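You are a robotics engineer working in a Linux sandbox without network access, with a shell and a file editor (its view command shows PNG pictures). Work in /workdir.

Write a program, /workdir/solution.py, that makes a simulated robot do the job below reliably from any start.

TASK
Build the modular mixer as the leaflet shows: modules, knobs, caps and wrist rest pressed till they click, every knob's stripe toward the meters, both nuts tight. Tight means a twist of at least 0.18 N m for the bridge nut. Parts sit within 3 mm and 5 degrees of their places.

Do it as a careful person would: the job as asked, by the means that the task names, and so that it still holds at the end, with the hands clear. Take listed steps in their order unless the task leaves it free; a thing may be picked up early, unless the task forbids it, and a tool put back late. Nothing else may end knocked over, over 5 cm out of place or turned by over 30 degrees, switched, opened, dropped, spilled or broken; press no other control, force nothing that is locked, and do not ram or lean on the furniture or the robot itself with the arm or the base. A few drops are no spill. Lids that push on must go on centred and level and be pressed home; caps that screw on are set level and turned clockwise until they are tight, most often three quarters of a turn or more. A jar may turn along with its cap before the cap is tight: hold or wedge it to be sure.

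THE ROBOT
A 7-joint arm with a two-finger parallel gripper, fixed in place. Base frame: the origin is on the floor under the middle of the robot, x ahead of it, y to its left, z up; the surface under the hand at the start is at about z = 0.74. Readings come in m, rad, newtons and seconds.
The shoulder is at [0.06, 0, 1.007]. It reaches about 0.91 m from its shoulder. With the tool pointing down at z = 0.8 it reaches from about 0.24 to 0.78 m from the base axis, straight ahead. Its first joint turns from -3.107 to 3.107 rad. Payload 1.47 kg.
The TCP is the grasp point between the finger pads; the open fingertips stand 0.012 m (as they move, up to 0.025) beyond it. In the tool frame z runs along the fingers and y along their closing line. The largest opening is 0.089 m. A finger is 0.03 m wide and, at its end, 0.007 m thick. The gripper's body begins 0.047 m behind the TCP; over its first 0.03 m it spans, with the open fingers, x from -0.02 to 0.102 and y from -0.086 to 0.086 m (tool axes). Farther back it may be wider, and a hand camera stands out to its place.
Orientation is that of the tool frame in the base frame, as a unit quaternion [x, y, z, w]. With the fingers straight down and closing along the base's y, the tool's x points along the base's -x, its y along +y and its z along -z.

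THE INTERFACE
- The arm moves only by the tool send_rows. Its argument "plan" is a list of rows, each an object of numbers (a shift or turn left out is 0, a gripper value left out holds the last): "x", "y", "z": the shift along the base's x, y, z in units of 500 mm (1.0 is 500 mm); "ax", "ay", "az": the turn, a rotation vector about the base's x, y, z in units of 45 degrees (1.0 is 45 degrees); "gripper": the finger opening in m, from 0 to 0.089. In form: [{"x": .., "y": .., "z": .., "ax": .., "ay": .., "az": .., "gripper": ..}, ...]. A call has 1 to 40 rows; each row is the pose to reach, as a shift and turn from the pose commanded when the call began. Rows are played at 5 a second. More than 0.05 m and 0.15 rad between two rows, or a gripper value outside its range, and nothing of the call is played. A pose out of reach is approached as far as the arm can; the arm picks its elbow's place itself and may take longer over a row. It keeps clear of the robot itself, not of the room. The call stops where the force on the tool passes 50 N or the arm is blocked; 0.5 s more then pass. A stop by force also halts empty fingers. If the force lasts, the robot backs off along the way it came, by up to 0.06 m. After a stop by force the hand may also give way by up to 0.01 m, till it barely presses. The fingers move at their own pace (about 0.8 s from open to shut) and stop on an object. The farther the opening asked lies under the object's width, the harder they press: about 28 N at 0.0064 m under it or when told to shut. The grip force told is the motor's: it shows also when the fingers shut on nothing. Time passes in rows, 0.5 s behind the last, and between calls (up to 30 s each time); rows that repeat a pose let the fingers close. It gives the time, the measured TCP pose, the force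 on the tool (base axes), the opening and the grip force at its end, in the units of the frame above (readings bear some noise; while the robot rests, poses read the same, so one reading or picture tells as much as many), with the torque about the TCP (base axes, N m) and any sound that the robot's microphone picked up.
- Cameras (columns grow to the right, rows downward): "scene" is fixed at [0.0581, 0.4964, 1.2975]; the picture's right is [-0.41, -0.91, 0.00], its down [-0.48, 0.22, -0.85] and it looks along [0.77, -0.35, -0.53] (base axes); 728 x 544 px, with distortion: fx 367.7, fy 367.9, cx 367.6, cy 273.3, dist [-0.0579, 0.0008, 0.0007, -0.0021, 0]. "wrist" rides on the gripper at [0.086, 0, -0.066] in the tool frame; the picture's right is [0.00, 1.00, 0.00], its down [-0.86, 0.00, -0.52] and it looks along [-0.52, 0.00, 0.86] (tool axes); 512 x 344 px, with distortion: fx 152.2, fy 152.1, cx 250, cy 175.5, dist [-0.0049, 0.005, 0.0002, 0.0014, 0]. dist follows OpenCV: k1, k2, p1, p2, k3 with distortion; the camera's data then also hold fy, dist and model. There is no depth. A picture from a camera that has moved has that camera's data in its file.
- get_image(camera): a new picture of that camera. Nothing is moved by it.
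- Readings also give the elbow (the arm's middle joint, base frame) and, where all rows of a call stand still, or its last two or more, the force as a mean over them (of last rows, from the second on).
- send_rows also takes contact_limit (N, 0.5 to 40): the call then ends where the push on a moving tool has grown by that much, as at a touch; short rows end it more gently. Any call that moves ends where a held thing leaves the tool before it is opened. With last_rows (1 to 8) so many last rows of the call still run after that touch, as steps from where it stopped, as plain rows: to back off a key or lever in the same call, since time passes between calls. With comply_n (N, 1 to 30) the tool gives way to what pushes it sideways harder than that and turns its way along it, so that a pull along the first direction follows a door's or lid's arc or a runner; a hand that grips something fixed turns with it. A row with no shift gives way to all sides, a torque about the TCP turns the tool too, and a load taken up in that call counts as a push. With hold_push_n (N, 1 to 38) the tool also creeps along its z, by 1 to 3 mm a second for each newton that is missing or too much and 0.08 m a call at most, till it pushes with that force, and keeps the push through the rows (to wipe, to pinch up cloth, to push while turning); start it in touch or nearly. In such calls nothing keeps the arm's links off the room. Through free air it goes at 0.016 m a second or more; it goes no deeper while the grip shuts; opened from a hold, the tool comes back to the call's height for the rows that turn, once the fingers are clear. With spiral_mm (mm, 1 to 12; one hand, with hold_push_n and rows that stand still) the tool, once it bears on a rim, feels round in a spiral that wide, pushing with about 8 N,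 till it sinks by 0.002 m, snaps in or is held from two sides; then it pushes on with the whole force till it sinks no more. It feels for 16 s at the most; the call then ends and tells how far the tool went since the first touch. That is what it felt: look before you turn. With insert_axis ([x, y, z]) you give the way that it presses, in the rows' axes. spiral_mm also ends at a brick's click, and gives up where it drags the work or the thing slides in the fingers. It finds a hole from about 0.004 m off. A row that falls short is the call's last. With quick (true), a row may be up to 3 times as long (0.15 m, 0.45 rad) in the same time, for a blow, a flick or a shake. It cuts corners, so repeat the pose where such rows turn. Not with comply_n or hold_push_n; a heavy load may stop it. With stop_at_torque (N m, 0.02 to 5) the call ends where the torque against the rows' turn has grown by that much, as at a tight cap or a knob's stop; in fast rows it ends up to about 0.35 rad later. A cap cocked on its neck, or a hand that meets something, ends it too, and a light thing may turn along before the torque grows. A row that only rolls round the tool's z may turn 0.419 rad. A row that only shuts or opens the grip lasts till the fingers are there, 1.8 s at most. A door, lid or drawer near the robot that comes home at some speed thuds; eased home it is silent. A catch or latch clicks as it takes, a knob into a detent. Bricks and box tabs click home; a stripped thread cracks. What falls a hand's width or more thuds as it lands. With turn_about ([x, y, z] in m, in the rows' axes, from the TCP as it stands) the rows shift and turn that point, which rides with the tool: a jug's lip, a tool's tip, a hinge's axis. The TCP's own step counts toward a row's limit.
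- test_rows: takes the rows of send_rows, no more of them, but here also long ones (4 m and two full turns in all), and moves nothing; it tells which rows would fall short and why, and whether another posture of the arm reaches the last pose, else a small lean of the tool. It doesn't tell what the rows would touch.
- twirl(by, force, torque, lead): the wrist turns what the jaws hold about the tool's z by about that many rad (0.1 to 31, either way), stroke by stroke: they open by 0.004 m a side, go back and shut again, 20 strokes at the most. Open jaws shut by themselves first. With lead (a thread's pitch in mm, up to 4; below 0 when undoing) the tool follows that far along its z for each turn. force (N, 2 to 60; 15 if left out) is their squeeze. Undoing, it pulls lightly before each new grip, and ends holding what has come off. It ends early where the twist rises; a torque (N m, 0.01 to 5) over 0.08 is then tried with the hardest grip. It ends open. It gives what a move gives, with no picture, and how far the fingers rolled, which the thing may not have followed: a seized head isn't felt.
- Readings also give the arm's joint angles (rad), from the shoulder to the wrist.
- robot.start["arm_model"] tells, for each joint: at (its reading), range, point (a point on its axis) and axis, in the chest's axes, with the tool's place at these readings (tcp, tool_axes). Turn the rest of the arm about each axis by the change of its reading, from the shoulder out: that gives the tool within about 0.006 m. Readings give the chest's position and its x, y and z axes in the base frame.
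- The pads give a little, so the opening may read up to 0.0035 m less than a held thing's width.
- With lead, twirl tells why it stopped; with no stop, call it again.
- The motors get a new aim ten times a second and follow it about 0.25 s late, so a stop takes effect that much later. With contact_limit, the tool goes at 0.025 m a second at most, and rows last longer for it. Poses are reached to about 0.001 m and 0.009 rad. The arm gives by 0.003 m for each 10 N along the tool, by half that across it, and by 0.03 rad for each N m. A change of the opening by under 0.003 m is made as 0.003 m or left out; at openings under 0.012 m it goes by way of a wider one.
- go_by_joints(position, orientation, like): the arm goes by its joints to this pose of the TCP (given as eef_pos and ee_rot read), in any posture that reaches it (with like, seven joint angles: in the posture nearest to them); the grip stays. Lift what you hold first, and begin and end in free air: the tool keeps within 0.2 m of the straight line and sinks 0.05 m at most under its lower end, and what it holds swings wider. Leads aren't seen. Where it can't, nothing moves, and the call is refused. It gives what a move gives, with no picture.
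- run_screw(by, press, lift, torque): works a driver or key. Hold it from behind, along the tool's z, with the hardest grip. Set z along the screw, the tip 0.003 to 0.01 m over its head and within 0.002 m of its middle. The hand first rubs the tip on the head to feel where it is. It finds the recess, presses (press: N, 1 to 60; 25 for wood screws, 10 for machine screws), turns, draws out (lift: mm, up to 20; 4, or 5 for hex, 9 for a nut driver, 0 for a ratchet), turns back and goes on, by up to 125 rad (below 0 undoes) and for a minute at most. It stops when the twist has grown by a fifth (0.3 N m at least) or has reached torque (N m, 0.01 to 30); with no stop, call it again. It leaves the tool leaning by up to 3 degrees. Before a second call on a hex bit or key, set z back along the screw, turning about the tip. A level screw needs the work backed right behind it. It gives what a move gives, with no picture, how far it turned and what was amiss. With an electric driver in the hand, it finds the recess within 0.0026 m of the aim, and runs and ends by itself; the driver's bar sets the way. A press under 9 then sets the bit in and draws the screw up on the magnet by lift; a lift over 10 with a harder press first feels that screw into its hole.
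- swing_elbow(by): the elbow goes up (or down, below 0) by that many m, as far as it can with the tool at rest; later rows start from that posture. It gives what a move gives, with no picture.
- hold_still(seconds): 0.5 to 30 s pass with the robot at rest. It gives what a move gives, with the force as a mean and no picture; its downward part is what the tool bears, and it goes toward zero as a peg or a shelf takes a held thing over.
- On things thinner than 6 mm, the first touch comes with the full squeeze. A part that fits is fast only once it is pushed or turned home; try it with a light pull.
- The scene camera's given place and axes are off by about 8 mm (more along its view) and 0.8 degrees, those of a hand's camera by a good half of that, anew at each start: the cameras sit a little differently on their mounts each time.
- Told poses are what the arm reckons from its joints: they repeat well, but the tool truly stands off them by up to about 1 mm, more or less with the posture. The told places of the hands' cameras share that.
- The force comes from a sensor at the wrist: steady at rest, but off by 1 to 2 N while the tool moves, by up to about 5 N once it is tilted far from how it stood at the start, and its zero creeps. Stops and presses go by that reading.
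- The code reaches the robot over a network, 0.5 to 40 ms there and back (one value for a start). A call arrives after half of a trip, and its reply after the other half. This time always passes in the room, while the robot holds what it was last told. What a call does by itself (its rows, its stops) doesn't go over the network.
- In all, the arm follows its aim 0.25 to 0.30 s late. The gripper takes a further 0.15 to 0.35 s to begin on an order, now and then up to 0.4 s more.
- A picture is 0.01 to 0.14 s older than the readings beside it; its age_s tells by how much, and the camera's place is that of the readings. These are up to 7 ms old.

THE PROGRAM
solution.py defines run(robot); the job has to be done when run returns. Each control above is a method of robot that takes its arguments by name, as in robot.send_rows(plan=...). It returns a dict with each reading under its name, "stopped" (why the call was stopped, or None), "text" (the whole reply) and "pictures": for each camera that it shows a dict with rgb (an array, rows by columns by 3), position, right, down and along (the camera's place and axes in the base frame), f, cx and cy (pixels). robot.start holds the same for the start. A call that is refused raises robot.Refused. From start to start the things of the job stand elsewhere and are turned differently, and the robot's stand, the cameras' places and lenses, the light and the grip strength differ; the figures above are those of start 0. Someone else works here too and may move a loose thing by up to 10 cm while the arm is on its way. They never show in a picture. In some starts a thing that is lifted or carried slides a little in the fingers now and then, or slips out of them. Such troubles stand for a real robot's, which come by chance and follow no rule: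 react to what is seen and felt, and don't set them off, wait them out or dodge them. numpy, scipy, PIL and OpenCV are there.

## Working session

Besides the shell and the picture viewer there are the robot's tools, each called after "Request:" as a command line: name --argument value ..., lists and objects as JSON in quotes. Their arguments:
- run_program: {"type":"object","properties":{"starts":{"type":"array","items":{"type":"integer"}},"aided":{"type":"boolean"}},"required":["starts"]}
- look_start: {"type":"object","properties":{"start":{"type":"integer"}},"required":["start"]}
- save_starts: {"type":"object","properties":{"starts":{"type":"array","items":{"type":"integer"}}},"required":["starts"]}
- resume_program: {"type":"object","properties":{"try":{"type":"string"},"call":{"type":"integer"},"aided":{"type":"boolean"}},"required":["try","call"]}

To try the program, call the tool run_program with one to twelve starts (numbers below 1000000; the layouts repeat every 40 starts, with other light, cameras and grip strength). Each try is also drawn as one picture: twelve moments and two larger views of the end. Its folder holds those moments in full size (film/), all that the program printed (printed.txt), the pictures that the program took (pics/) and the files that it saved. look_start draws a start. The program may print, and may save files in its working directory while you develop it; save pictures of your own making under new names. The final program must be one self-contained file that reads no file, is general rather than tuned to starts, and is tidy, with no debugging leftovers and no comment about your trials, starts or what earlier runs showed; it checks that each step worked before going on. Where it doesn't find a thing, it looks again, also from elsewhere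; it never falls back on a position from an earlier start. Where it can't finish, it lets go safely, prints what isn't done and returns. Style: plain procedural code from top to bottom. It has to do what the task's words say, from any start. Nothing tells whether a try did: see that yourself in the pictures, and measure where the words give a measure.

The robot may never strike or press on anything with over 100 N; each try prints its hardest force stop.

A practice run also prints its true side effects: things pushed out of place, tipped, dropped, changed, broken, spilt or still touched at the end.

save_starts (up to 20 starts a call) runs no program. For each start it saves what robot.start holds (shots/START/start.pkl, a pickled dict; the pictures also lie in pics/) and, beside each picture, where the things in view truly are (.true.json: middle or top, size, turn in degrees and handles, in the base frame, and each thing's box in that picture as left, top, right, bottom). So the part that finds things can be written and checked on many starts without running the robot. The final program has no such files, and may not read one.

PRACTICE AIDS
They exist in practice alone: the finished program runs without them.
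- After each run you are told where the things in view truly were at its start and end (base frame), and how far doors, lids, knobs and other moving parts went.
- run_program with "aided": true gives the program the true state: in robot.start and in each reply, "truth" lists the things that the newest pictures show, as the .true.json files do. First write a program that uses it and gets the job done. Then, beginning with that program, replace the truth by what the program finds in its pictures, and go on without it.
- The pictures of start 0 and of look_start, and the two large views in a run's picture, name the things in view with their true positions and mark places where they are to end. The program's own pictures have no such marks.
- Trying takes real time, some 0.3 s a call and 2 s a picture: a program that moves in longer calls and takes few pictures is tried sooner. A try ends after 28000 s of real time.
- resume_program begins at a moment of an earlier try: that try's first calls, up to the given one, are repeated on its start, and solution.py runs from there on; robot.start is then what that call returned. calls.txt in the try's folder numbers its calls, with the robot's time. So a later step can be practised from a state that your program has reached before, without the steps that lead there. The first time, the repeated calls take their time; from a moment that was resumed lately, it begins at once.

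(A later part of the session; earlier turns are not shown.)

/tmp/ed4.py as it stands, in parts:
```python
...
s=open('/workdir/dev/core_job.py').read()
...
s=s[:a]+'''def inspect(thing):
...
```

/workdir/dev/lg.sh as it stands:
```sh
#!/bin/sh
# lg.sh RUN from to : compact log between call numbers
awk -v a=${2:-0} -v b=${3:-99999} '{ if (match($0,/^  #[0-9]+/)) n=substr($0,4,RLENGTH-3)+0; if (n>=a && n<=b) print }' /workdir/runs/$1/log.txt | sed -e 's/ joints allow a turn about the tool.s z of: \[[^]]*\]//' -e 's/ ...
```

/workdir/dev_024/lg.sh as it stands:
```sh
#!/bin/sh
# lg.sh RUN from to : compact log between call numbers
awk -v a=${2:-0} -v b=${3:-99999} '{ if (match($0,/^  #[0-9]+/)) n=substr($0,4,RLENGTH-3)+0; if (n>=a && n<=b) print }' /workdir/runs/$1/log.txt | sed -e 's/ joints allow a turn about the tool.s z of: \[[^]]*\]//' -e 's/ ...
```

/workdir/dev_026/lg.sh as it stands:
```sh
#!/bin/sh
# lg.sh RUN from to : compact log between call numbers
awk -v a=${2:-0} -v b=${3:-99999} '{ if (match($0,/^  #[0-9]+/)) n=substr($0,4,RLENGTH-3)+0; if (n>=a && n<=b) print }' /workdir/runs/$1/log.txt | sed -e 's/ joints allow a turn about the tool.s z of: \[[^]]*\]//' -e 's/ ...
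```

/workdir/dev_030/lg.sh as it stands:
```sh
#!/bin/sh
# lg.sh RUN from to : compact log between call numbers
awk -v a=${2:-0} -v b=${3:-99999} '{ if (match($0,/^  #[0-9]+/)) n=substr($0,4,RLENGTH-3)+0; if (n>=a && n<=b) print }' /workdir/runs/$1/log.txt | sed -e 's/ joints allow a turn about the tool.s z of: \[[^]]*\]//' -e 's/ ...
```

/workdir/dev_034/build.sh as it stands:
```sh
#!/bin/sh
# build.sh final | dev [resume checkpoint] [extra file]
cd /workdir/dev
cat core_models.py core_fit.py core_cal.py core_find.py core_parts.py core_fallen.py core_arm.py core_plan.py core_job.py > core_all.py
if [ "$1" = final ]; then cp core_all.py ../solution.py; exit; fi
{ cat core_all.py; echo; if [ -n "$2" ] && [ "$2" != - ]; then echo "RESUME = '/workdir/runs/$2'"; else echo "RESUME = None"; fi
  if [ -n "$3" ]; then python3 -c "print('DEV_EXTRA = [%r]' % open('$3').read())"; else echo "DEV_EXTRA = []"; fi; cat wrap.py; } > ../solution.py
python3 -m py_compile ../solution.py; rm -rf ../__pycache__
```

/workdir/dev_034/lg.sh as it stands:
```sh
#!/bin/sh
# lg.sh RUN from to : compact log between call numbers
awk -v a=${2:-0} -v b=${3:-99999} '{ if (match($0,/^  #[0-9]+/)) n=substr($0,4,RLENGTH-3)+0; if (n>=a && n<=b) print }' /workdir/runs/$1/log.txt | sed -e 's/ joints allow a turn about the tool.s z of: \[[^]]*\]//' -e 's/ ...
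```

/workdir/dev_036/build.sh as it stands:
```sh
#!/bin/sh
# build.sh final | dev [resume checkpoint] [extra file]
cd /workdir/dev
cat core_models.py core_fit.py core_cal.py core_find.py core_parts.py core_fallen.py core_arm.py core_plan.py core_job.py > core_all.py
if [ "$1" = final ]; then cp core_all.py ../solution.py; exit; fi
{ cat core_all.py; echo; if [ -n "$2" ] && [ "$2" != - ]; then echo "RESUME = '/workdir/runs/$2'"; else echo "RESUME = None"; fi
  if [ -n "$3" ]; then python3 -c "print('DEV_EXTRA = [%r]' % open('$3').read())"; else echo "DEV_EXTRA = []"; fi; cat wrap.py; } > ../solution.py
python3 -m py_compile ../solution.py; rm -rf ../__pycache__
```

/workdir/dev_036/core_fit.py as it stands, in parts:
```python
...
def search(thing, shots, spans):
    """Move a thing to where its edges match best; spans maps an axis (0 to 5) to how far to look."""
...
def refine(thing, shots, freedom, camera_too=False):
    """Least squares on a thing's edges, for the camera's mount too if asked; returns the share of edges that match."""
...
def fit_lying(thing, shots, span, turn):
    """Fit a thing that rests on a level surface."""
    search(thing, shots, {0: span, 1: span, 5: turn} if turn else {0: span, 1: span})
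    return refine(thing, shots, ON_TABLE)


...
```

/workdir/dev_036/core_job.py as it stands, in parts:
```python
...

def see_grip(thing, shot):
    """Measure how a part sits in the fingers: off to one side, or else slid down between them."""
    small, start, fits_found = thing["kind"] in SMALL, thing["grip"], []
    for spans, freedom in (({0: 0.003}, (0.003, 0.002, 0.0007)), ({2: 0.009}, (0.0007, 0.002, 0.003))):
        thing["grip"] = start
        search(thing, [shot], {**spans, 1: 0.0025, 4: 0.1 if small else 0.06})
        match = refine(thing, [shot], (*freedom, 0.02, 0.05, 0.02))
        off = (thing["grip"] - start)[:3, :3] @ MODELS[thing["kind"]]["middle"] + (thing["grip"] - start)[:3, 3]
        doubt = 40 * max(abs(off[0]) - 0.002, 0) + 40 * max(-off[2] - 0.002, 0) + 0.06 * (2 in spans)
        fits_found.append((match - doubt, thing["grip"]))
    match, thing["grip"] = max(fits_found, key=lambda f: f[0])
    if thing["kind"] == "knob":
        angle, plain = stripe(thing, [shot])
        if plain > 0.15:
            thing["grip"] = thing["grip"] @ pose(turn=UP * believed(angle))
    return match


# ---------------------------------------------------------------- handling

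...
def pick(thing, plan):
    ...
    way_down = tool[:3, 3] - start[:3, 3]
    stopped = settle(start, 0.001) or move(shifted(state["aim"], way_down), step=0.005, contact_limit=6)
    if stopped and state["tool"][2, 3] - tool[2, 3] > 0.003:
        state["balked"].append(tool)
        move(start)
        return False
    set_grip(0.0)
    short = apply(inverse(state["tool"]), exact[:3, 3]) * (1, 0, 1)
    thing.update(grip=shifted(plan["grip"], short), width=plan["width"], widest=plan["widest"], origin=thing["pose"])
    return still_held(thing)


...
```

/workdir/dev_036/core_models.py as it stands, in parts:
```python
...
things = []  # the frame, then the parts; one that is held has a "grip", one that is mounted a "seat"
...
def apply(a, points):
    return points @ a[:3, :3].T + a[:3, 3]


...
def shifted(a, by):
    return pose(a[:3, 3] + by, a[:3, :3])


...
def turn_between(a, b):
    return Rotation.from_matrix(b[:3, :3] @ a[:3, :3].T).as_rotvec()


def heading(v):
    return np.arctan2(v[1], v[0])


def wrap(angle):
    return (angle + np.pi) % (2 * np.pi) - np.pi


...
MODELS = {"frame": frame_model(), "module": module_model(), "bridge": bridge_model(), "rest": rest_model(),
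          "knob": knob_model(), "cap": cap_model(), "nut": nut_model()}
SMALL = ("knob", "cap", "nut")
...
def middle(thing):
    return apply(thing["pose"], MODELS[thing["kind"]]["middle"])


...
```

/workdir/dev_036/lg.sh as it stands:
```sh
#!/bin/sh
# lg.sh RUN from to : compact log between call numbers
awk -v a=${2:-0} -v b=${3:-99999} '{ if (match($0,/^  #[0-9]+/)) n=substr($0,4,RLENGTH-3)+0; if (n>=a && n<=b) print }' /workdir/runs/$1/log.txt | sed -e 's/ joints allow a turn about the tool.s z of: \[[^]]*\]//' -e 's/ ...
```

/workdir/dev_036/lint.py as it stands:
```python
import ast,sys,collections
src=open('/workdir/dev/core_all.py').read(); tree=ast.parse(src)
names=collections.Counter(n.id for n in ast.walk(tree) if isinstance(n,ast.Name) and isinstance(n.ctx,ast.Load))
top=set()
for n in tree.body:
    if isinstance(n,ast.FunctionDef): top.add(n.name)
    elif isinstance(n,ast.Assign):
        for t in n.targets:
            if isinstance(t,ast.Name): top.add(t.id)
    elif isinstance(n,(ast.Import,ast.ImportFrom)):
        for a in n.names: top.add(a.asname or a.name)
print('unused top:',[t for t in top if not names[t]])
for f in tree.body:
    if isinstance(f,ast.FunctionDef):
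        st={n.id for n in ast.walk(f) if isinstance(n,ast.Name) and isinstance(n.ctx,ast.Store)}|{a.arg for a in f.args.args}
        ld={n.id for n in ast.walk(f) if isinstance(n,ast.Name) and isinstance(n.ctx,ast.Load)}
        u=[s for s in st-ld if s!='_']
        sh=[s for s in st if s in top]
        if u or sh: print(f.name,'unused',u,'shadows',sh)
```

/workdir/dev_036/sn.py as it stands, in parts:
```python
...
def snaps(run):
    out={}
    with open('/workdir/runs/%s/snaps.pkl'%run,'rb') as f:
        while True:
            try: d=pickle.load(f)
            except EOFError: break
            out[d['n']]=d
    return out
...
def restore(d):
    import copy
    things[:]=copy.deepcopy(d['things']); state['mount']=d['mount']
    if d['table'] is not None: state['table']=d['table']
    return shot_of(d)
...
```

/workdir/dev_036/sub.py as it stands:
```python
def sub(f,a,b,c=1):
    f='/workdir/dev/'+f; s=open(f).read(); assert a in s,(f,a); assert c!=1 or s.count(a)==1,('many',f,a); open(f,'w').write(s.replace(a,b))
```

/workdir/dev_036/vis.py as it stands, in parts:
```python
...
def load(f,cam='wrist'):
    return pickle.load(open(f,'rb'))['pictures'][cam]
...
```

```bash
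cd /workdir; export OMP_NUM_THREADS=1; ls -d runs/0[23]*_start* | sed 's/runs.//; s/_start.*//' | uniq -c | tr '\n' ' '; cat > dev/g4.py <<'E'
exec(open('/workdir/dev/sn.py').read())
import os,re,copy
# collect the hover looks (held part) of runs into one file
out=[]
for run in sorted(os.path.basename(r) for a in sys.argv[1:] for r in glob.glob('/workdir/runs/%s_start*'%a)):
    L=open('/workdir/runs/%s/log.txt'%run).read().splitlines(); S=snaps(run); taken=None
    for i,l in enumerate(L):
        if l.startswith('ADVANCE'): taken=None
        m=re.match(r'grip @(\d+) ([a-z]+)(\d+)',l)
        if m and int(m[1]) in S:
            d=S[int(m[1])]; t=d['things'][int(m[3])]
            if 'grip' not in t: continue
            first=taken is None
            if first: taken=t['grip'].copy()
            out.append(dict(run=run,d=d,i=int(m[3]),taken=taken,first=first,kind=m[2],line=l))
pickle.dump(out,open('/tmp/grips_%s.pkl'%'_'.join(sys.argv[1:]),'wb')); print(len(out))
E
python3 dev/g4.py 027 030; python3 dev/g4.py 032 034 035 036; python3 - <<'E'
import pickle
o=pickle.load(open('/tmp/grips_027_030.pkl','rb'))
for r in [r for r in o if r['kind']=='cap'][:6]: print(r['line'])
print(r['d']['truth'][:2])
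E
```

```text
     12 020       1 021       1 022       1 023      12 024      12 025       1 026      12 027       1 028       1 029      12 030      12 031      12 032       1 033      12 034      12 035      12 036 506
1035
grip @328 cap16.white 0.76 change (-1.0 -0.5 -0.9|0.6 -7.9 -0.7) ERR[0.5 -0.5 0.7|179.2] tilt 0 fade
grip @330 cap16.white 0.66 change (0.8 0.1 -0.1|0.4 2.2 -0.2) ERR[0.9 -0.6 1.3|179.3] tilt 8 fade
grip @352 cap14.white 0.78 change (-0.2 0.5 0.5|0.2 -0.0 0.3) 
grip @376 cap15.white 0.81 change (-1.6 0.6 -0.5|0.7 -6.1 -0.2) 
grip @378 cap15.white 0.77 change (1.6 -0.3 0.4|0.4 7.0 0.2) 
grip @380 cap15.white 0.83 change (-1.4 0.3 -0.0|0.3 -5.0 -0.1) 
[{'name': 'mixer frame', 'centre': [0.467, 0.009, 0.783], 'size': [0.236, 0.249, 0.085], 'yaw': -95.0, 'tilt': 0, 'foot_top_z': [0.74, 0.825]}, {'name': 'meter bridge', 'centre': [0.561, -0.399, 0.755], 'size': [0.208, 0.036, 0.03], 'yaw': 74.0, 'tilt': 0, 'foot_top_z': [0.74, 0.77]}]
```

```bash
cd /workdir; export OMP_NUM_THREADS=1; cat > dev/g5.py <<'E'
exec(open('/workdir/dev/sn.py').read())
import copy
def variant(pitch_span,pitch_free,xfree=0.003,xspan=0.003,x0=0.002):
    def f(thing, shot, taken):
        small, fits_found = thing["kind"] in SMALL, []
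        for spans, freedom in (({0: xspan}, (xfree, 0.002, 0.0007)), ({2: 0.009}, (0.0007, 0.002, 0.003))):
            thing["grip"] = taken
            search(thing, [shot], {**spans, 1: 0.0025, **({4: pitch_span[small]} if pitch_span[small] else {})})
            match = refine(thing, [shot], (*freedom, 0.02, pitch_free[small], 0.02))
            off = (thing["grip"] - taken)[:3, :3] @ MODELS[thing["kind"]]["middle"] + (thing["grip"] - taken)[:3, 3]
            doubt = 40 * max(abs(off[0]) - x0, 0) + 40 * max(-off[2] - 0.002, 0) + 0.06 * (2 in spans)
            fits_found.append((match - doubt, thing["grip"]))
        match, thing["grip"] = max(fits_found, key=lambda f: f[0])
        return match
    return f
V={'old':variant((0.06,0.1),(0.05,0.05)),'nopitch':variant((0.06,0),(0.05,0.01)),'tight':variant((0.06,0),(0.05,0.01),0.001,0.002,0.0015)}
exec(sys.argv[3] if len(sys.argv)>3 else '')
o=[r for r in pickle.load(open('/tmp/grips_%s.pkl'%sys.argv[1],'rb')) if r['kind'] in sys.argv[2].split(',') and r['first']]
res={}
for r in o:
    for name,f in V.items():
        s=restore(r['d']); t=things[r['i']]; fit_lying(things[0],[s],0.005,0.02) if name=='old' else things[0].update(pose=fp); fp=things[0]['pose']
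        m=f(t,s,r['taken']); mid=MODELS[t['kind']]['middle']
        off=(apply(t['grip'],mid)-apply(r['taken'],mid))*1e3; turn=np.degrees(turn_between(r['taken'],t['grip']))
        e=[np.nan]*3; tr=r['d']['truth']; P=apply(s['tool']@t['grip'],mid)
        c=[u for u in tr if t['kind'] in u['name'] and np.linalg.norm(np.array(u['centre'])-P)<0.02]; fr=[u for u in tr if 'frame' in u['name']]
        if c and fr: e=((P-c[0]['centre'])-(middle(things[0])-fr[0]['centre'])*(1,1,0))@s['tool'][:3,:3]*1e3
        res.setdefault((r['kind'],name),[]).append([m,*off,turn[1],*e,r['d']['n'],int(r['run'][-3:])])
pickle.dump(res,open('/tmp/g5.pkl','wb'))
for k,a in res.items():
    a=np.array(a); ok=~np.isnan(a[:,5])
    print(k,len(a),'match %.2f p2 %.2f'%(a[:,0].mean(),np.percentile(a[:,0],2)),'x %.2f sd %.2f >2: %d'%(a[:,1].mean(),a[:,1].std(),(abs(a[:,1])>2).sum()),'z>2: %d'%(a[:,3]>2).sum(),'pitch sd %.1f'%a[:,4].std(),
      '| err n %d x %.2f sd %.2f max %.1f, y sd %.2f'%(ok.sum(),a[ok,5].mean(),a[ok,5].std(),abs(a[ok,5]).max(),a[ok,6].std()) if ok.any() else '')
E
timeout 560 python3 dev/g5.py 027_030 cap,knob,nut
```

```text
('knob', 'old') 192 match 0.79 p2 0.65 x -0.65 sd 0.59 >2: 8 z>2: 0 pitch sd 1.0 | err n 192 x 0.08 sd 0.78 max 2.7, y sd 0.51
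('knob', 'nopitch') 192 match 0.77 p2 0.64 x -0.65 sd 0.58 >2: 7 z>2: 0 pitch sd 0.1 | err n 192 x 0.08 sd 0.78 max 2.7, y sd 0.51
('knob', 'tight') 192 match 0.76 p2 0.63 x -0.52 sd 0.51 >2: 6 z>2: 1 pitch sd 0.1 | err n 192 x 0.21 sd 0.74 max 2.4, y sd 0.52
('cap', 'old') 96 match 0.77 p2 0.63 x -0.35 sd 0.60 >2: 1 z>2: 0 pitch sd 3.3 | err n 48 x 0.30 sd 0.92 max 2.2, y sd 0.74
('cap', 'nopitch') 96 match 0.75 p2 0.60 x -0.35 sd 0.58 >2: 1 z>2: 1 pitch sd 0.1 | err n 48 x 0.30 sd 0.93 max 2.2, y sd 0.73
('cap', 'tight') 96 match 0.75 p2 0.60 x -0.24 sd 0.51 >2: 1 z>2: 1 pitch sd 0.1 | err n 48 x 0.44 sd 0.89 max 2.1, y sd 0.74
('nut', 'old') 48 match 0.75 p2 0.66 x 0.59 sd 0.59 >2: 1 z>2: 0 pitch sd 0.7 
('nut', 'nopitch') 48 match 0.74 p2 0.61 x 0.21 sd 0.49 >2: 1 z>2: 0 pitch sd 0.2 
('nut', 'tight') 48 match 0.74 p2 0.61 x 0.18 sd 0.42 >2: 1 z>2: 0 pitch sd 0.2 
```

```bash
cd /workdir/dev; export OMP_NUM_THREADS=1; grep -n "^def believed" -A6 core_*.py | grep -v core_all; grep -n "^def pivot" -A8 core_fit.py; python3 - <<'E'
exec(open('/workdir/dev/sub.py').read())
s=open('core_job.py').read()
a=s.index('def see_grip'); b=s.index('    match, thing["grip"] = max(fits_found')
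open('/tmp/old_see_grip.py','w').write(s[a:s.index('# ---------------------------------------------------------------- handling')].replace('def see_grip','def old_see_grip'))
sub('core_job.py',s[a:b],'''def see_grip(thing, shot):
    """Measure how a part sits in the fingers: to one side of where it was taken, or else slid down between them."""
    centre, small, fits_found = MODELS[thing["kind"]]["middle"], thing["kind"] in SMALL, []
    as_taken = shifted(thing["grip"], thing["taken"] - apply(thing["grip"], centre))
    for start, spans, freedom in ((as_taken, {0: 0.003}, (0.003, 0.002, 0.0007)),
                                  (thing["grip"], {2: 0.009}, (0.0007, 0.002, 0.003))):
        thing["grip"] = start
        search(thing, [shot], spans | {1: 0.0025} | ({} if small else {4: 0.06}))
        match = refine(thing, [shot], (*freedom, 0.02, 0.015 if small else 0.05, 0.02))
        off = apply(thing["grip"], centre) - thing["taken"]
        doubt = 40 * max(abs(off[0]) - 0.002, 0) + 40 * max(-off[2] - 0.002, 0) + 0.06 * (2 in spans)
        fits_found.append((match - doubt, thing["grip"]))
''')
sub('core_job.py','''origin=thing["pose"])
''','''origin=thing["pose"])
    thing["taken"] = apply(thing["grip"], MODELS[thing["kind"]]["middle"])
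''')
E
sh build.sh dev; cd ..; cat > dev/g6.py <<'E'
exec(open('/workdir/dev/sn.py').read()); exec(open('/tmp/old_see_grip.py').read())
o=[r for r in pickle.load(open('/tmp/grips_%s.pkl'%sys.argv[1],'rb')) if r['kind'] in sys.argv[2].split(',')]
res={}; cur={}
for j,r in enumerate(o):
    row=[]
    for name,f in (('old',old_see_grip),('new',see_grip)):
        s=restore(r['d']); t=things[r['i']]; mid=MODELS[t['kind']]['middle']
        t['grip']=r['taken'] if r['first'] else cur[name]; t['taken']=apply(r['taken'],mid)
        m=f(t,s); cur[name]=t['grip']
        off=(apply(t['grip'],mid)-t['taken'])*1e3; turn=np.degrees(turn_between(r['taken'],t['grip']))
        P=s['tool']@t['grip']; c=[u for u in r['d']['truth'] if t['kind'] in u['name'] and np.linalg.norm(np.array(u['centre'])-apply(P,mid))<0.02]
        e=np.degrees(wrap(heading(P[:,0])-np.radians(c[0]['yaw']))) if c else np.nan
        res.setdefault((r['kind'],name),[]).append([m,*off,turn[1],e]); row.append('%.2f x%.1f z%.1f p%.1f y%.1f'%(m,off[0],off[2],turn[1],turn[2]))
    a,b=res[r['kind'],'old'][-1],res[r['kind'],'new'][-1]
    if abs(a[1]-b[1])>1.2 or abs(a[3]-b[3])>1.5 or abs(b[1])>2.3: print(r['run'],r['d']['n'],r['kind'],r['first'],*row,sep=' | ')
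for k,a in res.items():
    a=np.array(a); print(k,len(a),'match %.2f p2 %.2f'%(a[:,0].mean(),np.percentile(a[:,0],2)),'x %.2f sd %.2f'%(a[:,1].mean(),a[:,1].std()),'yaw err %.2f sd %.2f max %.1f'%(np.nanmean(a[:,5]),np.nanstd(a[:,5]),np.nanmax(abs(a[:,5]))) if k[0]=='knob' else '')
E
timeout 280 python3 dev/g6.py 027_030 knob 2>&1 | grep -v Warn; timeout 280 python3 dev/g6.py 032_034_035_036 cap,nut,module,rest,bridge 2>&1 | grep -v Warn
```

```text
--
core_parts.py:118:def believed(turn):
core_parts.py-119-    """How much of a knob's newly measured turn to take: a small one is mostly noise."""
core_parts.py-120-    return turn * (1 - 0.7 / (1 + (turn / 0.09) ** 4))
core_parts.py-121-
core_parts.py-122-
core_parts.py-123-def bonus(trial, shots):
core_parts.py-124-    """What a fit gains by its marks; a module has none, but many faint edges."""
160:def pivot(thing, shot):
161-    """The point and the axes that a thing's corrections refer to: the base's, or the tool's if it is held."""
162-    place = place_in(thing, shot)
163-    if "grip" in thing:
164-        return apply(shot["tool"], np.array([0, 0, 0.018])), shot["tool"][:3, :3]
165-    return apply(place, MODELS[thing["kind"]]["middle"]), np.eye(3)
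166-
167-
168-def correct(thing, shot, step):
027_start229 | 169 | knob | True | 0.80 x-2.3 z-0.6 p1.6 y0.5 | 0.78 x-2.5 z-0.6 p0.5 y0.3
027_start231 | 175 | knob | True | 0.83 x-2.2 z-0.3 p1.9 y0.5 | 0.80 x-2.5 z-0.2 p0.7 y0.3
027_start233 | 275 | knob | True | 0.70 x-2.6 z0.2 p3.0 y0.6 | 0.66 x-2.7 z0.2 p0.7 y0.2
027_start235 | 146 | knob | True | 0.74 x-3.0 z-0.9 p2.4 y-0.7 | 0.73 x-2.8 z-1.0 p0.3 y-0.0
027_start235 | 148 | knob | False | 0.82 x-2.4 z-1.3 p3.0 y-0.5 | 0.73 x-2.9 z-0.9 p0.8 y0.5
030_start237 | 250 | knob | True | 0.68 x-3.0 z-0.1 p0.4 y-0.1 | 0.68 x-3.0 z-0.1 p0.2 y-0.1
030_start245 | 161 | knob | True | 0.77 x-2.8 z0.1 p2.1 y-0.7 | 0.76 x-2.7 z-0.0 p0.4 y-0.4
('knob', 'old') 194 match 0.79 p2 0.65 x -0.65 sd 0.60 yaw err -0.05 sd 0.69 max 2.5
('knob', 'new') 194 match 0.77 p2 0.65 x -0.67 sd 0.60 yaw err -0.09 sd 0.63 max 2.1
032_start259 | 368 | cap | True | 0.72 x2.7 z0.4 p2.5 y-0.2 | 0.71 x2.7 z0.5 p0.1 y-0.2
032_start264 | 363 | cap | True | 0.67 x-0.8 z-0.3 p-6.8 y1.2 | 0.59 x0.1 z-1.8 p0.6 y0.8
032_start269 | 330 | cap | False | 0.55 x0.7 z-1.8 p-10.0 y0.8 | 0.60 x0.2 z0.0 p0.1 y1.0
032_start269 | 332 | cap | False | 0.56 x1.8 z-1.9 p-4.3 y-0.1 | 0.61 x0.3 z0.2 p0.5 y0.2
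032_start269 | 366 | cap | True | 0.64 x-0.5 z-0.5 p-8.3 y0.5 | 0.47 x-2.0 z0.1 p-0.2 y1.4
034_start275 | 390 | cap | True | 0.65 x-1.9 z-0.1 p-8.8 y0.6 | 0.63 x-0.5 z0.1 p0.4 y0.9
034_start275 | 394 | cap | False | 0.63 x-1.4 z-0.5 p-9.0 y1.5 | 0.50 x-2.9 z0.0 p0.0 y1.1
034_start275 | 416 | cap | False | 0.65 x1.6 z-1.4 p2.3 y0.2 | 0.65 x0.1 z-0.1 p1.1 y1.0
036_start293 | 438 | rest | True | 0.69 x-3.5 z0.6 p-0.1 y0.3 | 0.69 x-3.5 z0.6 p-0.1 y0.3
036_start299 | 418 | cap | True | 0.51 x-4.2 z0.7 p0.7 y-0.2 | 0.51 x-4.2 z0.8 p0.1 y-0.3
036_start299 | 420 | cap | False | 0.75 x-4.6 z5.6 p0.6 y-0.6 | 0.71 x-0.3 z1.0 p0.2 y-0.6
036_start303 | 372 | cap | True | 0.81 x0.3 z-0.7 p-7.5 y0.8 | 0.72 x-0.4 z0.9 p-0.0 y0.8
('module', 'old') 194 match 0.72 p2 0.58 x 0.27 sd 0.43 
('module', 'new') 194 match 0.72 p2 0.58 x 0.27 sd 0.43 
('cap', 'old') 271 match 0.74 p2 0.54 x -0.26 sd 0.76 
('cap', 'new') 271 match 0.72 p2 0.53 x -0.27 sd 0.63 
('bridge', 'old') 46 match 0.84 p2 0.75 x -0.08 sd 0.24 
('bridge', 'new') 46 match 0.84 p2 0.75 x -0.08 sd 0.24 
('rest', 'old') 46 match 0.80 p2 0.66 x -0.03 sd 0.61 
('rest', 'new') 46 match 0.80 p2 0.66 x -0.03 sd 0.61 
('nut', 'old') 92 match 0.74 p2 0.62 x 0.56 sd 0.56 
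('nut', 'new') 92 match 0.73 p2 0.61 x 0.27 sd 0.44 
```

```bash
cd /workdir; python3 - <<'E'
import pickle,numpy as np
res=pickle.load(open('/tmp/g5.pkl','rb'))
for k in (('knob','nopitch'),('cap','nopitch')):
    a=np.array(res[k]); a=a[~np.isnan(a[:,5])]; est=a[:,1]; true=est-a[:,5]
    print(k,'true x mean %.2f sd %.2f'%(true.mean(),true.std()),'corr %.2f'%np.corrcoef(est,true)[0,1],'fit',np.polyfit(est,true,1).round(2))
    for r,t in zip(a,true):
        if abs(r[1])>1.6 or abs(t)>2: print('  run %d n %d match %.2f est %.1f true %.1f'%(r[9],r[8],r[0],r[1],t))
E
for r in 027_start229:169 027_start231:175 027_start233:275 027_start235:146; do n=${r#*:}; sh dev/lg.sh ${r%:*} $((n-8)) $((n+12)) 140 | grep -E "^(grip|lined|above|FEED|PRESS|PLAN|frame|confirm)|spiral" | cut -c1-130; echo; done
```

```text
('knob', 'nopitch') true x mean -0.73 sd 0.65 corr 0.19 fit [ 0.21 -0.59]
  run 226 n 216 match 0.78 est -1.6 true -1.6
  run 227 n 143 match 0.81 est -0.8 true -2.3
  run 227 n 200 match 0.72 est -1.6 true -1.4
  run 229 n 131 match 0.78 est -1.6 true -0.6
  run 229 n 169 match 0.78 est -2.5 true -0.0
  run 231 n 175 match 0.79 est -2.6 true -0.6
  run 232 n 149 match 0.80 est -2.1 true -1.2
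  run 233 n 237 match 0.70 est -1.8 true -1.3
  run 233 n 275 match 0.65 est -2.6 true -0.5
  run 235 n 146 match 0.72 est -2.8 true -0.4
  run 237 n 177 match 0.76 est -1.8 true -0.1
  run 237 n 250 match 0.68 est -3.1 true -0.4
  run 240 n 268 match 0.78 est -1.9 true -1.6
  run 243 n 166 match 0.84 est -0.8 true -2.1
  run 245 n 161 match 0.75 est -2.7 true -2.1
('cap', 'nopitch') true x mean -0.66 sd 0.73 corr -0.00 fit [-0.   -0.66]
  run 225 n 328 match 0.71 est -1.7 true -0.4
  run 238 n 372 match 0.71 est -0.9 true -2.5
confirm @163 knob8.red True 1.01 (493.1 -282.1 740.0|-110.9 -0.0 0.0) moved 0.5 ERR[1.1 -0.1 -0.0|-0.9] tilt 0 push
frame @169 0.71 (0.1 1.1 -0.0|-0.0 -0.0 0.0) ERR[0.2 -0.7 -0.5|-0.6] tilt 0 mixe
grip @169 knob8.red 0.80 change (-2.1 0.7 -0.6|0.4 1.6 -0.8) ERR[-2.0 -0.2 -2.1|-0.1] tilt 0 push
lined True (0.0 0.1 14.4|0.0 -0.1 0.2)
above 7.9
above 7.6
#176 6{hp8, 'spiral_mm': np.int64(3)} t397 p[573.8 -19.2 813.3] F[-0.8 -0.9 0.8] Tz0.02 w18.0 g28 the tool went since the first to
above -1.0
FEED knob8.red True
PRESS knob8.red True : snap
confirm @181 knob12.blue True 0.89 (617.7 -288.5 740.0|-90.5 -0.0 0.0) moved 0.0 ERR[0.7 -0.5 -0.0|-0.5] tilt 0 push
PLAN knob12.blue cost 0.00 w18 tilt 0 spin 0.1 seat (66.0 26.0 46.2|0.0 0.0 0.0) 0.3s

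confirm @169 knob5.red True 0.97 (420.6 -70.5 740.0|124.3 -0.0 -0.0) moved 0.6 ERR[-0.4 0.5 -0.0|-0.7] tilt 0 push
frame @175 0.71 (1.1 0.3 -0.0|0.2 -0.0 -0.0) ERR[0.2 -0.6 -0.5|-0.1] tilt 0 mixe
grip @175 knob5.red 0.83 change (-1.9 0.2 -0.3|0.5 1.9 0.1) ERR[-0.9 1.1 -2.8|-0.3] tilt 0 push
lined True (0.2 -0.3 15.3|-0.1 -0.0 -0.1)
above 7.5
above 7.5
#179 6{hp8, 'spiral_mm': np.int64(3)} t417 p[637.8 -15.3 814.0] F[-0.6 -0.1 1.8] Tz0.01 w18.0 g28 the tool went since the first to
above -1.3
FEED knob5.red True
PRESS knob5.red True : snap
confirm @184 knob6.red True 1.01 (571.1 -165.9 740.0|12.5 -0.0 -0.0) moved 0.0 ERR[0.1 0.1 -0.0|0.5] tilt 0 push
PLAN knob6.red cost 0.06 w18 tilt 0 spin 1.7 seat (22.0 60.0 46.2|0.0 0.0 0.0) 0.3s
confirm @186 knob6.red True 0.95 (571.3 -165.0 740.0|12.6 -0.0 -0.0) moved 1.0 ERR[0.3 1.0 -0.0|0.6] tilt 0 push

confirm @269 knob12.blue True 0.94 (364.3 -213.2 740.0|-97.7 -0.0 0.0) moved 0.4 ERR[-0.7 -0.2 -0.0|0.3] tilt 0 push
frame @275 0.65 (0.3 0.1 -0.0|-0.0 -0.0 -0.0) ERR[0.1 -0.7 -0.5|0.4] tilt 0 mixe
grip @275 knob12.blue 0.70 change (-2.2 0.7 0.2|0.6 3.0 0.0) ERR[-1.1 -2.6 -2.9|-0.3] tilt 1 push
lined True (0.1 -0.0 15.0|0.5 -0.3 0.1)
above 4.1
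FEED knob12.blue True
PRESS knob12.blue True : snap
frame @287 0.63 (-0.5 0.5 0.0|0.1 -0.0 0.0) ERR[-0.4 -0.2 -0.5|0.4] tilt 0 mixe
frame @287 0.62 (0.6 -0.1 0.0|-0.2 -0.0 0.0) ERR[0.2 -0.2 -0.5|0.3] tilt 0 mixe

confirm @140 knob9.blue True 0.99 (465.6 277.5 740.0|-78.7 0.0 0.0) moved 0.8 ERR[1.6 1.5 -0.0|1.3] tilt 0 push
frame @146 0.64 (-0.8 0.3 0.0|0.1 -0.0 0.0) ERR[0.0 1.8 -0.5|0.2] tilt 0 mixe
grip @146 knob9.blue 0.74 change (-2.6 -0.1 -0.9|-0.7 2.4 -0.4) ERR[-0.9 -0.5 -3.2|0.8] tilt 0 push
frame @148 0.63 (0.4 -0.4 0.0|0.2 -0.0 0.0) ERR[0.1 1.3 -0.5|0.3] tilt 0 mixe
grip @148 knob9.blue 0.82 change (0.6 0.1 -0.5|0.3 0.5 0.0) ERR[-1.2 -0.4 -2.3|-0.0] tilt 2 push
lined True (0.1 0.0 14.4|0.2 -0.1 0.1)
above 8.1
above 8.1
#155 6{hp8, 'spiral_mm': np.int64(3)} t342 p[343.7 513.5 811.8] F[-0.2 0.2 0.6] Tz-0.01 w18.0 g28 the tool went since the first to
above -2.1
FEED knob9.blue True
PRESS knob9.blue True : snap
confirm @159 knob11.blue True 0.85 (435.1 239.3 740.0|136.2 0.0 -0.0) moved 0.1 ERR[1.1 1.3 -0.0|0.2] tilt 0 push
PLAN knob11.blue cost 0.13 w18 tilt 0 spin -2.5 seat (-22.0 26.0 46.2|0.0 0.0 0.0) 0.3s
```

```bash
cd /workdir; export OMP_NUM_THREADS=1; sed -i 's/def variant(pitch_span,pitch_free,xfree=0.003,xspan=0.003,x0=0.002):/def variant(pitch_span,pitch_free,xfree=0.003,xspan=0.003,x0=0.002,k=40,zx=0.0007):/; s/doubt = 40 \* max(abs(off\[0\]) - x0, 0)/doubt = k * max(abs(off[0]) - x0, 0)/; s/(0.0007, 0.002, 0.003))):/(zx, 0.002, 0.003))):/' dev/g5.py; sed -i "s/a\[ok,6\].std()) if ok.any() else '')/a[ok,6].std())+' z %.2f sd %.2f, |x|>1.8: %d'%(a[ok,7].mean(),a[ok,7].std(),(abs(a[ok,5])>1.8).sum()) if ok.any() else '')/" dev/g5.py; timeout 560 python3 dev/g5.py 027_030 cap,knob,nut "V={'old':variant((0.06,0),(0.05,0.015)),'k100':variant((0.06,0),(0.05,0.015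),x0=0.0015,k=100),'k150':variant((0.06,0),(0.05,0.015),x0=0.0015,k=150),'k150z':variant((0.06,0),(0.05,0.015),x0=0.0015,k=150,zx=0.0003)}"
```

```text
('knob', 'old') 192 match 0.78 p2 0.65 x -0.66 sd 0.58 >2: 7 z>2: 0 pitch sd 0.3 | err n 192 x 0.07 sd 0.78 max 2.7, y sd 0.52 z 0.72 sd 0.63, |x|>1.8: 6
('knob', 'k100') 192 match 0.77 p2 0.64 x -0.59 sd 0.45 >2: 1 z>2: 0 pitch sd 0.3 | err n 192 x 0.14 sd 0.68 max 2.0, y sd 0.52 z 0.66 sd 0.51, |x|>1.8: 1
('knob', 'k150') 192 match 0.77 p2 0.64 x -0.58 sd 0.42 >2: 0 z>2: 0 pitch sd 0.3 | err n 192 x 0.15 sd 0.67 max 2.0, y sd 0.52 z 0.65 sd 0.49, |x|>1.8: 1
('knob', 'k150z') 192 match 0.77 p2 0.61 x -0.58 sd 0.45 >2: 1 z>2: 0 pitch sd 0.3 | err n 192 x 0.15 sd 0.68 max 2.0, y sd 0.52 z 0.65 sd 0.52, |x|>1.8: 2
('cap', 'old') 96 match 0.75 p2 0.60 x -0.34 sd 0.58 >2: 1 z>2: 1 pitch sd 0.4 | err n 48 x 0.31 sd 0.93 max 2.2, y sd 0.73 z 0.35 sd 0.65, |x|>1.8: 1
('cap', 'k100') 96 match 0.75 p2 0.60 x -0.34 sd 0.58 >2: 1 z>2: 1 pitch sd 0.4 | err n 48 x 0.31 sd 0.93 max 2.2, y sd 0.73 z 0.35 sd 0.65, |x|>1.8: 1
('cap', 'k150') 96 match 0.75 p2 0.58 x -0.32 sd 0.53 >2: 0 z>2: 1 pitch sd 0.4 | err n 48 x 0.33 sd 0.91 max 2.2, y sd 0.73 z 0.33 sd 0.64, |x|>1.8: 1
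('cap', 'k150z') 96 match 0.75 p2 0.59 x -0.32 sd 0.53 >2: 0 z>2: 1 pitch sd 0.4 | err n 48 x 0.31 sd 0.92 max 2.2, y sd 0.73 z 0.34 sd 0.63, |x|>1.8: 1
('nut', 'old') 48 match 0.75 p2 0.63 x 0.31 sd 0.51 >2: 1 z>2: 0 pitch sd 0.3 
('nut', 'k100') 48 match 0.75 p2 0.63 x 0.25 sd 0.39 >2: 0 z>2: 1 pitch sd 0.3 
('nut', 'k150') 48 match 0.75 p2 0.63 x 0.25 sd 0.39 >2: 0 z>2: 1 pitch sd 0.3 
('nut', 'k150z') 48 match 0.75 p2 0.63 x 0.25 sd 0.39 >2: 0 z>2: 1 pitch sd 0.3 
```

```bash
cd /workdir/dev; export OMP_NUM_THREADS=1; python3 - <<'E'
exec(open('/workdir/dev/sub.py').read())
sub('core_job.py','''        doubt = 40 * max(abs(off[0]) - 0.002, 0) + 40 * max(-off[2] - 0.002, 0) + 0.06 * (2 in spans)
''','''        sideways = 150 * (abs(off[0]) - 0.0015) if small else 40 * (abs(off[0]) - 0.002)
        doubt = max(sideways, 0) + 40 * max(-off[2] - 0.002, 0) + 0.06 * (2 in spans)
''')
E
sh build.sh dev; cd ..; python3 dev/lint.py; timeout 500 python3 dev/g6.py 032_034_035_036 cap,nut,knob 2>&1 | grep -v Warn | grep -v "return\|nanm\|keepd"
```

```text
unused top: ['run']
  var = nanvar(a, axis=axis, dtype=dtype, out=out, ddof=ddof,
032_start259 | 211 | knob | True | 0.73 x-2.1 z0.1 p1.6 y-0.2 | 0.61 x-0.3 z-1.3 p0.4 y-0.3
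032_start259 | 368 | cap | True | 0.72 x2.7 z0.4 p2.5 y-0.2 | 0.66 x-0.1 z2.8 p0.1 y-0.1
032_start264 | 363 | cap | True | 0.67 x-0.8 z-0.3 p-6.8 y1.2 | 0.59 x0.1 z-1.8 p0.6 y0.8
032_start264 | 404 | cap | True | 0.69 x-0.8 z-0.1 p-7.1 y1.1 | 0.60 x0.3 z-1.6 p0.3 y0.7
032_start264 | 408 | cap | False | 0.70 x-0.9 z0.2 p-6.9 y2.4 | 0.62 x0.4 z-1.7 p0.8 y0.7
032_start266 | 189 | knob | True | 0.69 x-2.6 z-0.0 p3.3 y-0.1 | 0.56 x-0.4 z-2.0 p0.1 y-0.4
032_start268 | 173 | knob | True | 0.79 x-1.8 z-0.6 p1.5 y-0.5 | 0.73 x-0.3 z-2.0 p0.4 y-0.7
032_start269 | 169 | knob | False | 0.61 x-0.3 z0.7 p-5.8 y1.9 | 0.53 x1.0 z-0.0 p-1.0 y0.8
032_start269 | 261 | knob | True | 0.69 x-2.5 z0.9 p2.7 y-2.0 | 0.55 x-2.5 z0.9 p0.2 y-1.0
032_start269 | 330 | cap | False | 0.55 x0.7 z-1.8 p-10.0 y0.8 | 0.60 x0.2 z0.0 p0.1 y1.0
032_start269 | 332 | cap | False | 0.56 x1.8 z-1.9 p-4.3 y-0.1 | 0.61 x0.3 z0.2 p0.5 y0.2
034_start274 | 287 | knob | True | 0.82 x-2.3 z-0.1 p1.6 y-0.1 | 0.74 x-0.9 z-1.4 p0.6 y0.0
034_start275 | 390 | cap | True | 0.65 x-1.9 z-0.1 p-8.8 y0.6 | 0.63 x-0.5 z0.1 p0.4 y0.9
034_start275 | 394 | cap | False | 0.63 x-1.4 z-0.5 p-9.0 y1.5 | 0.45 x0.2 z-2.6 p0.4 y0.4
034_start275 | 416 | cap | False | 0.65 x1.6 z-1.4 p2.3 y0.2 | 0.65 x0.1 z-0.1 p1.1 y1.0
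034_start275 | 497 | nut | True | 0.65 x3.2 z0.1 p4.8 y-0.0 | 0.58 x0.3 z2.3 p0.9 y-0.0
034_start277 | 247 | knob | True | 0.80 x-1.9 z-0.9 p3.8 y-0.4 | 0.71 x-0.3 z-2.7 p1.1 y-0.0
035_start274 | 243 | knob | True | 0.72 x-2.6 z-0.2 p2.3 y0.1 | 0.66 x-0.7 z-2.0 p0.9 y-0.1
035_start286 | 266 | knob | True | 0.80 x-2.4 z-0.4 p2.5 y-0.2 | 0.72 x-0.8 z-1.7 p0.5 y0.2
036_start293 | 360 | cap | True | 0.74 x2.3 z-0.2 p0.7 y0.5 | 0.70 x-0.1 z1.9 p-0.2 y0.5
036_start299 | 418 | cap | True | 0.51 x-4.2 z0.7 p0.7 y-0.2 | 0.48 x-0.1 z-2.8 p0.1 y-0.4
036_start299 | 420 | cap | False | 0.75 x-4.6 z5.6 p0.6 y-0.6 | 0.70 x-0.3 z1.0 p0.2 y-0.8
036_start302 | 216 | knob | True | 0.75 x-2.6 z0.5 p2.7 y0.1 | 0.63 x-0.9 z-1.0 p0.1 y0.3
036_start302 | 293 | knob | True | 0.65 x-3.2 z0.2 p2.8 y-0.2 | 0.52 x-0.8 z-2.1 p0.1 y0.1
036_start302 | 295 | knob | False | 0.72 x-3.1 z0.2 p2.9 y-0.4 | 0.64 x-1.5 z-1.4 p0.4 y0.1
036_start302 | 356 | cap | True | 0.53 x-2.3 z-0.2 p-2.7 y0.0 | 0.46 x0.2 z-2.3 p-0.5 y0.1
036_start303 | 372 | cap | True | 0.81 x0.3 z-0.7 p-7.5 y0.8 | 0.72 x-0.4 z0.9 p-0.0 y0.8
('knob', 'old') 386 match 0.78 p2 0.66 x -0.63 sd 0.55 yaw err nan sd nan max nan
('knob', 'new') 386 match 0.76 p2 0.59 x -0.58 sd 0.47 yaw err nan sd nan max nan
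('cap', 'old') 271 match 0.74 p2 0.54 x -0.26 sd 0.76 
('cap', 'new') 271 match 0.72 p2 0.48 x -0.23 sd 0.49 
('nut', 'old') 92 match 0.74 p2 0.62 x 0.56 sd 0.56 
('nut', 'new') 92 match 0.73 p2 0.60 x 0.25 sd 0.39 
```

```bash
cd /workdir; rm -rf dev_037; cp -r dev dev_037; cat > dev/odd.py <<'E'
import glob,re,sys
# odd.py RUN : unusual events per run
for f in sorted(glob.glob('/workdir/runs/%s_start*/log.txt'%sys.argv[1])):
    L=open(f).read().splitlines(); ev=[]; n=0; who=''
    for l in L:
        m=re.match(r'  #(\d+)',l)
        if m: n=int(m[1])
        if l.startswith('ADVANCE'):
            who=l.split()[1].split('.')[0]
            if int(l.split()[3])>=4: ev.append('%s:t%s'%(who,l.split()[3]))
        if 'spiral_mm' in l: ev.append('S%s@%d'%(who[:3],n))
        if l.startswith('LOSE'): ev.append('L%s@%d(%s)'%(l.split()[1][:3],n,l.split("'")[-2][:7]))
        if l.startswith(('lined False','PLAN none','CLEAR')) or re.match(r'(FEED|PRESS) \S+ False',l): ev.append('%s@%d'%(l.split()[0],n))
        if m and 'stopped' in l and 'TOUCH' not in l and 'twirl' not in l and 'spiral' not in l: ev.append('stop@%d[%s]'%(n,l.split('stopped')[1][10:32]))
        if m and 'out of reach' in l: ev.append('reach@%d'%n)
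        if m and 'thud' in l: ev.append('thud@%d'%n)
        if l.startswith('stripe') and abs(float(l.split()[3]))>3: ev.append('stripe%s'%l.split()[3])
        if l.startswith('Traceback'): ev.append('TRACE')
        if m and 'hp' not in l and 'hold_push' not in l and 'twirl' not in l:
            F=[float(x) for x in re.search(r'F\[(.*?)\]',l)[1].split()]
            if max(map(abs,F))>9: ev.append('F%.0f@%d'%(max(map(abs,F)),n))
    print(f.split('/')[-2][-3:],n,*ev)
E
python3 dev/odd.py 036
```

```text
290 485 reach@247 Snut@473
293 521 Lkno@160(confirm) Scap@330 Scap@367 Sres@442 stop@485[ the held thing left t] Lnut@486(still_h) lined@488
294 510 Skno@168 Lcap@362(confirm) Sres@432
295 507 Skno@190 Skno@242 Scap@337
296 489 Scap@346 Sres@427
297 495
298 494 Scap@340
299 616 Lcap@332(confirm) PRESS@444 Lcap@451(confirm) Lcap@465(confirm) cap15:t5 cap15:t6 Sres@555
300 472 Lmod@59(confirm)
301 506 Lmod@55(confirm) stop@124[ the held thing left t] Lmod@125(still_h) lined@127 Skno@281 Scap@371
302 519 Skno@202 Skno@223 Skno@302 Scap@363 Snut@507
303 510 Skno@213 Lkno@257(confirm) Scap@340 Sbri@422
```

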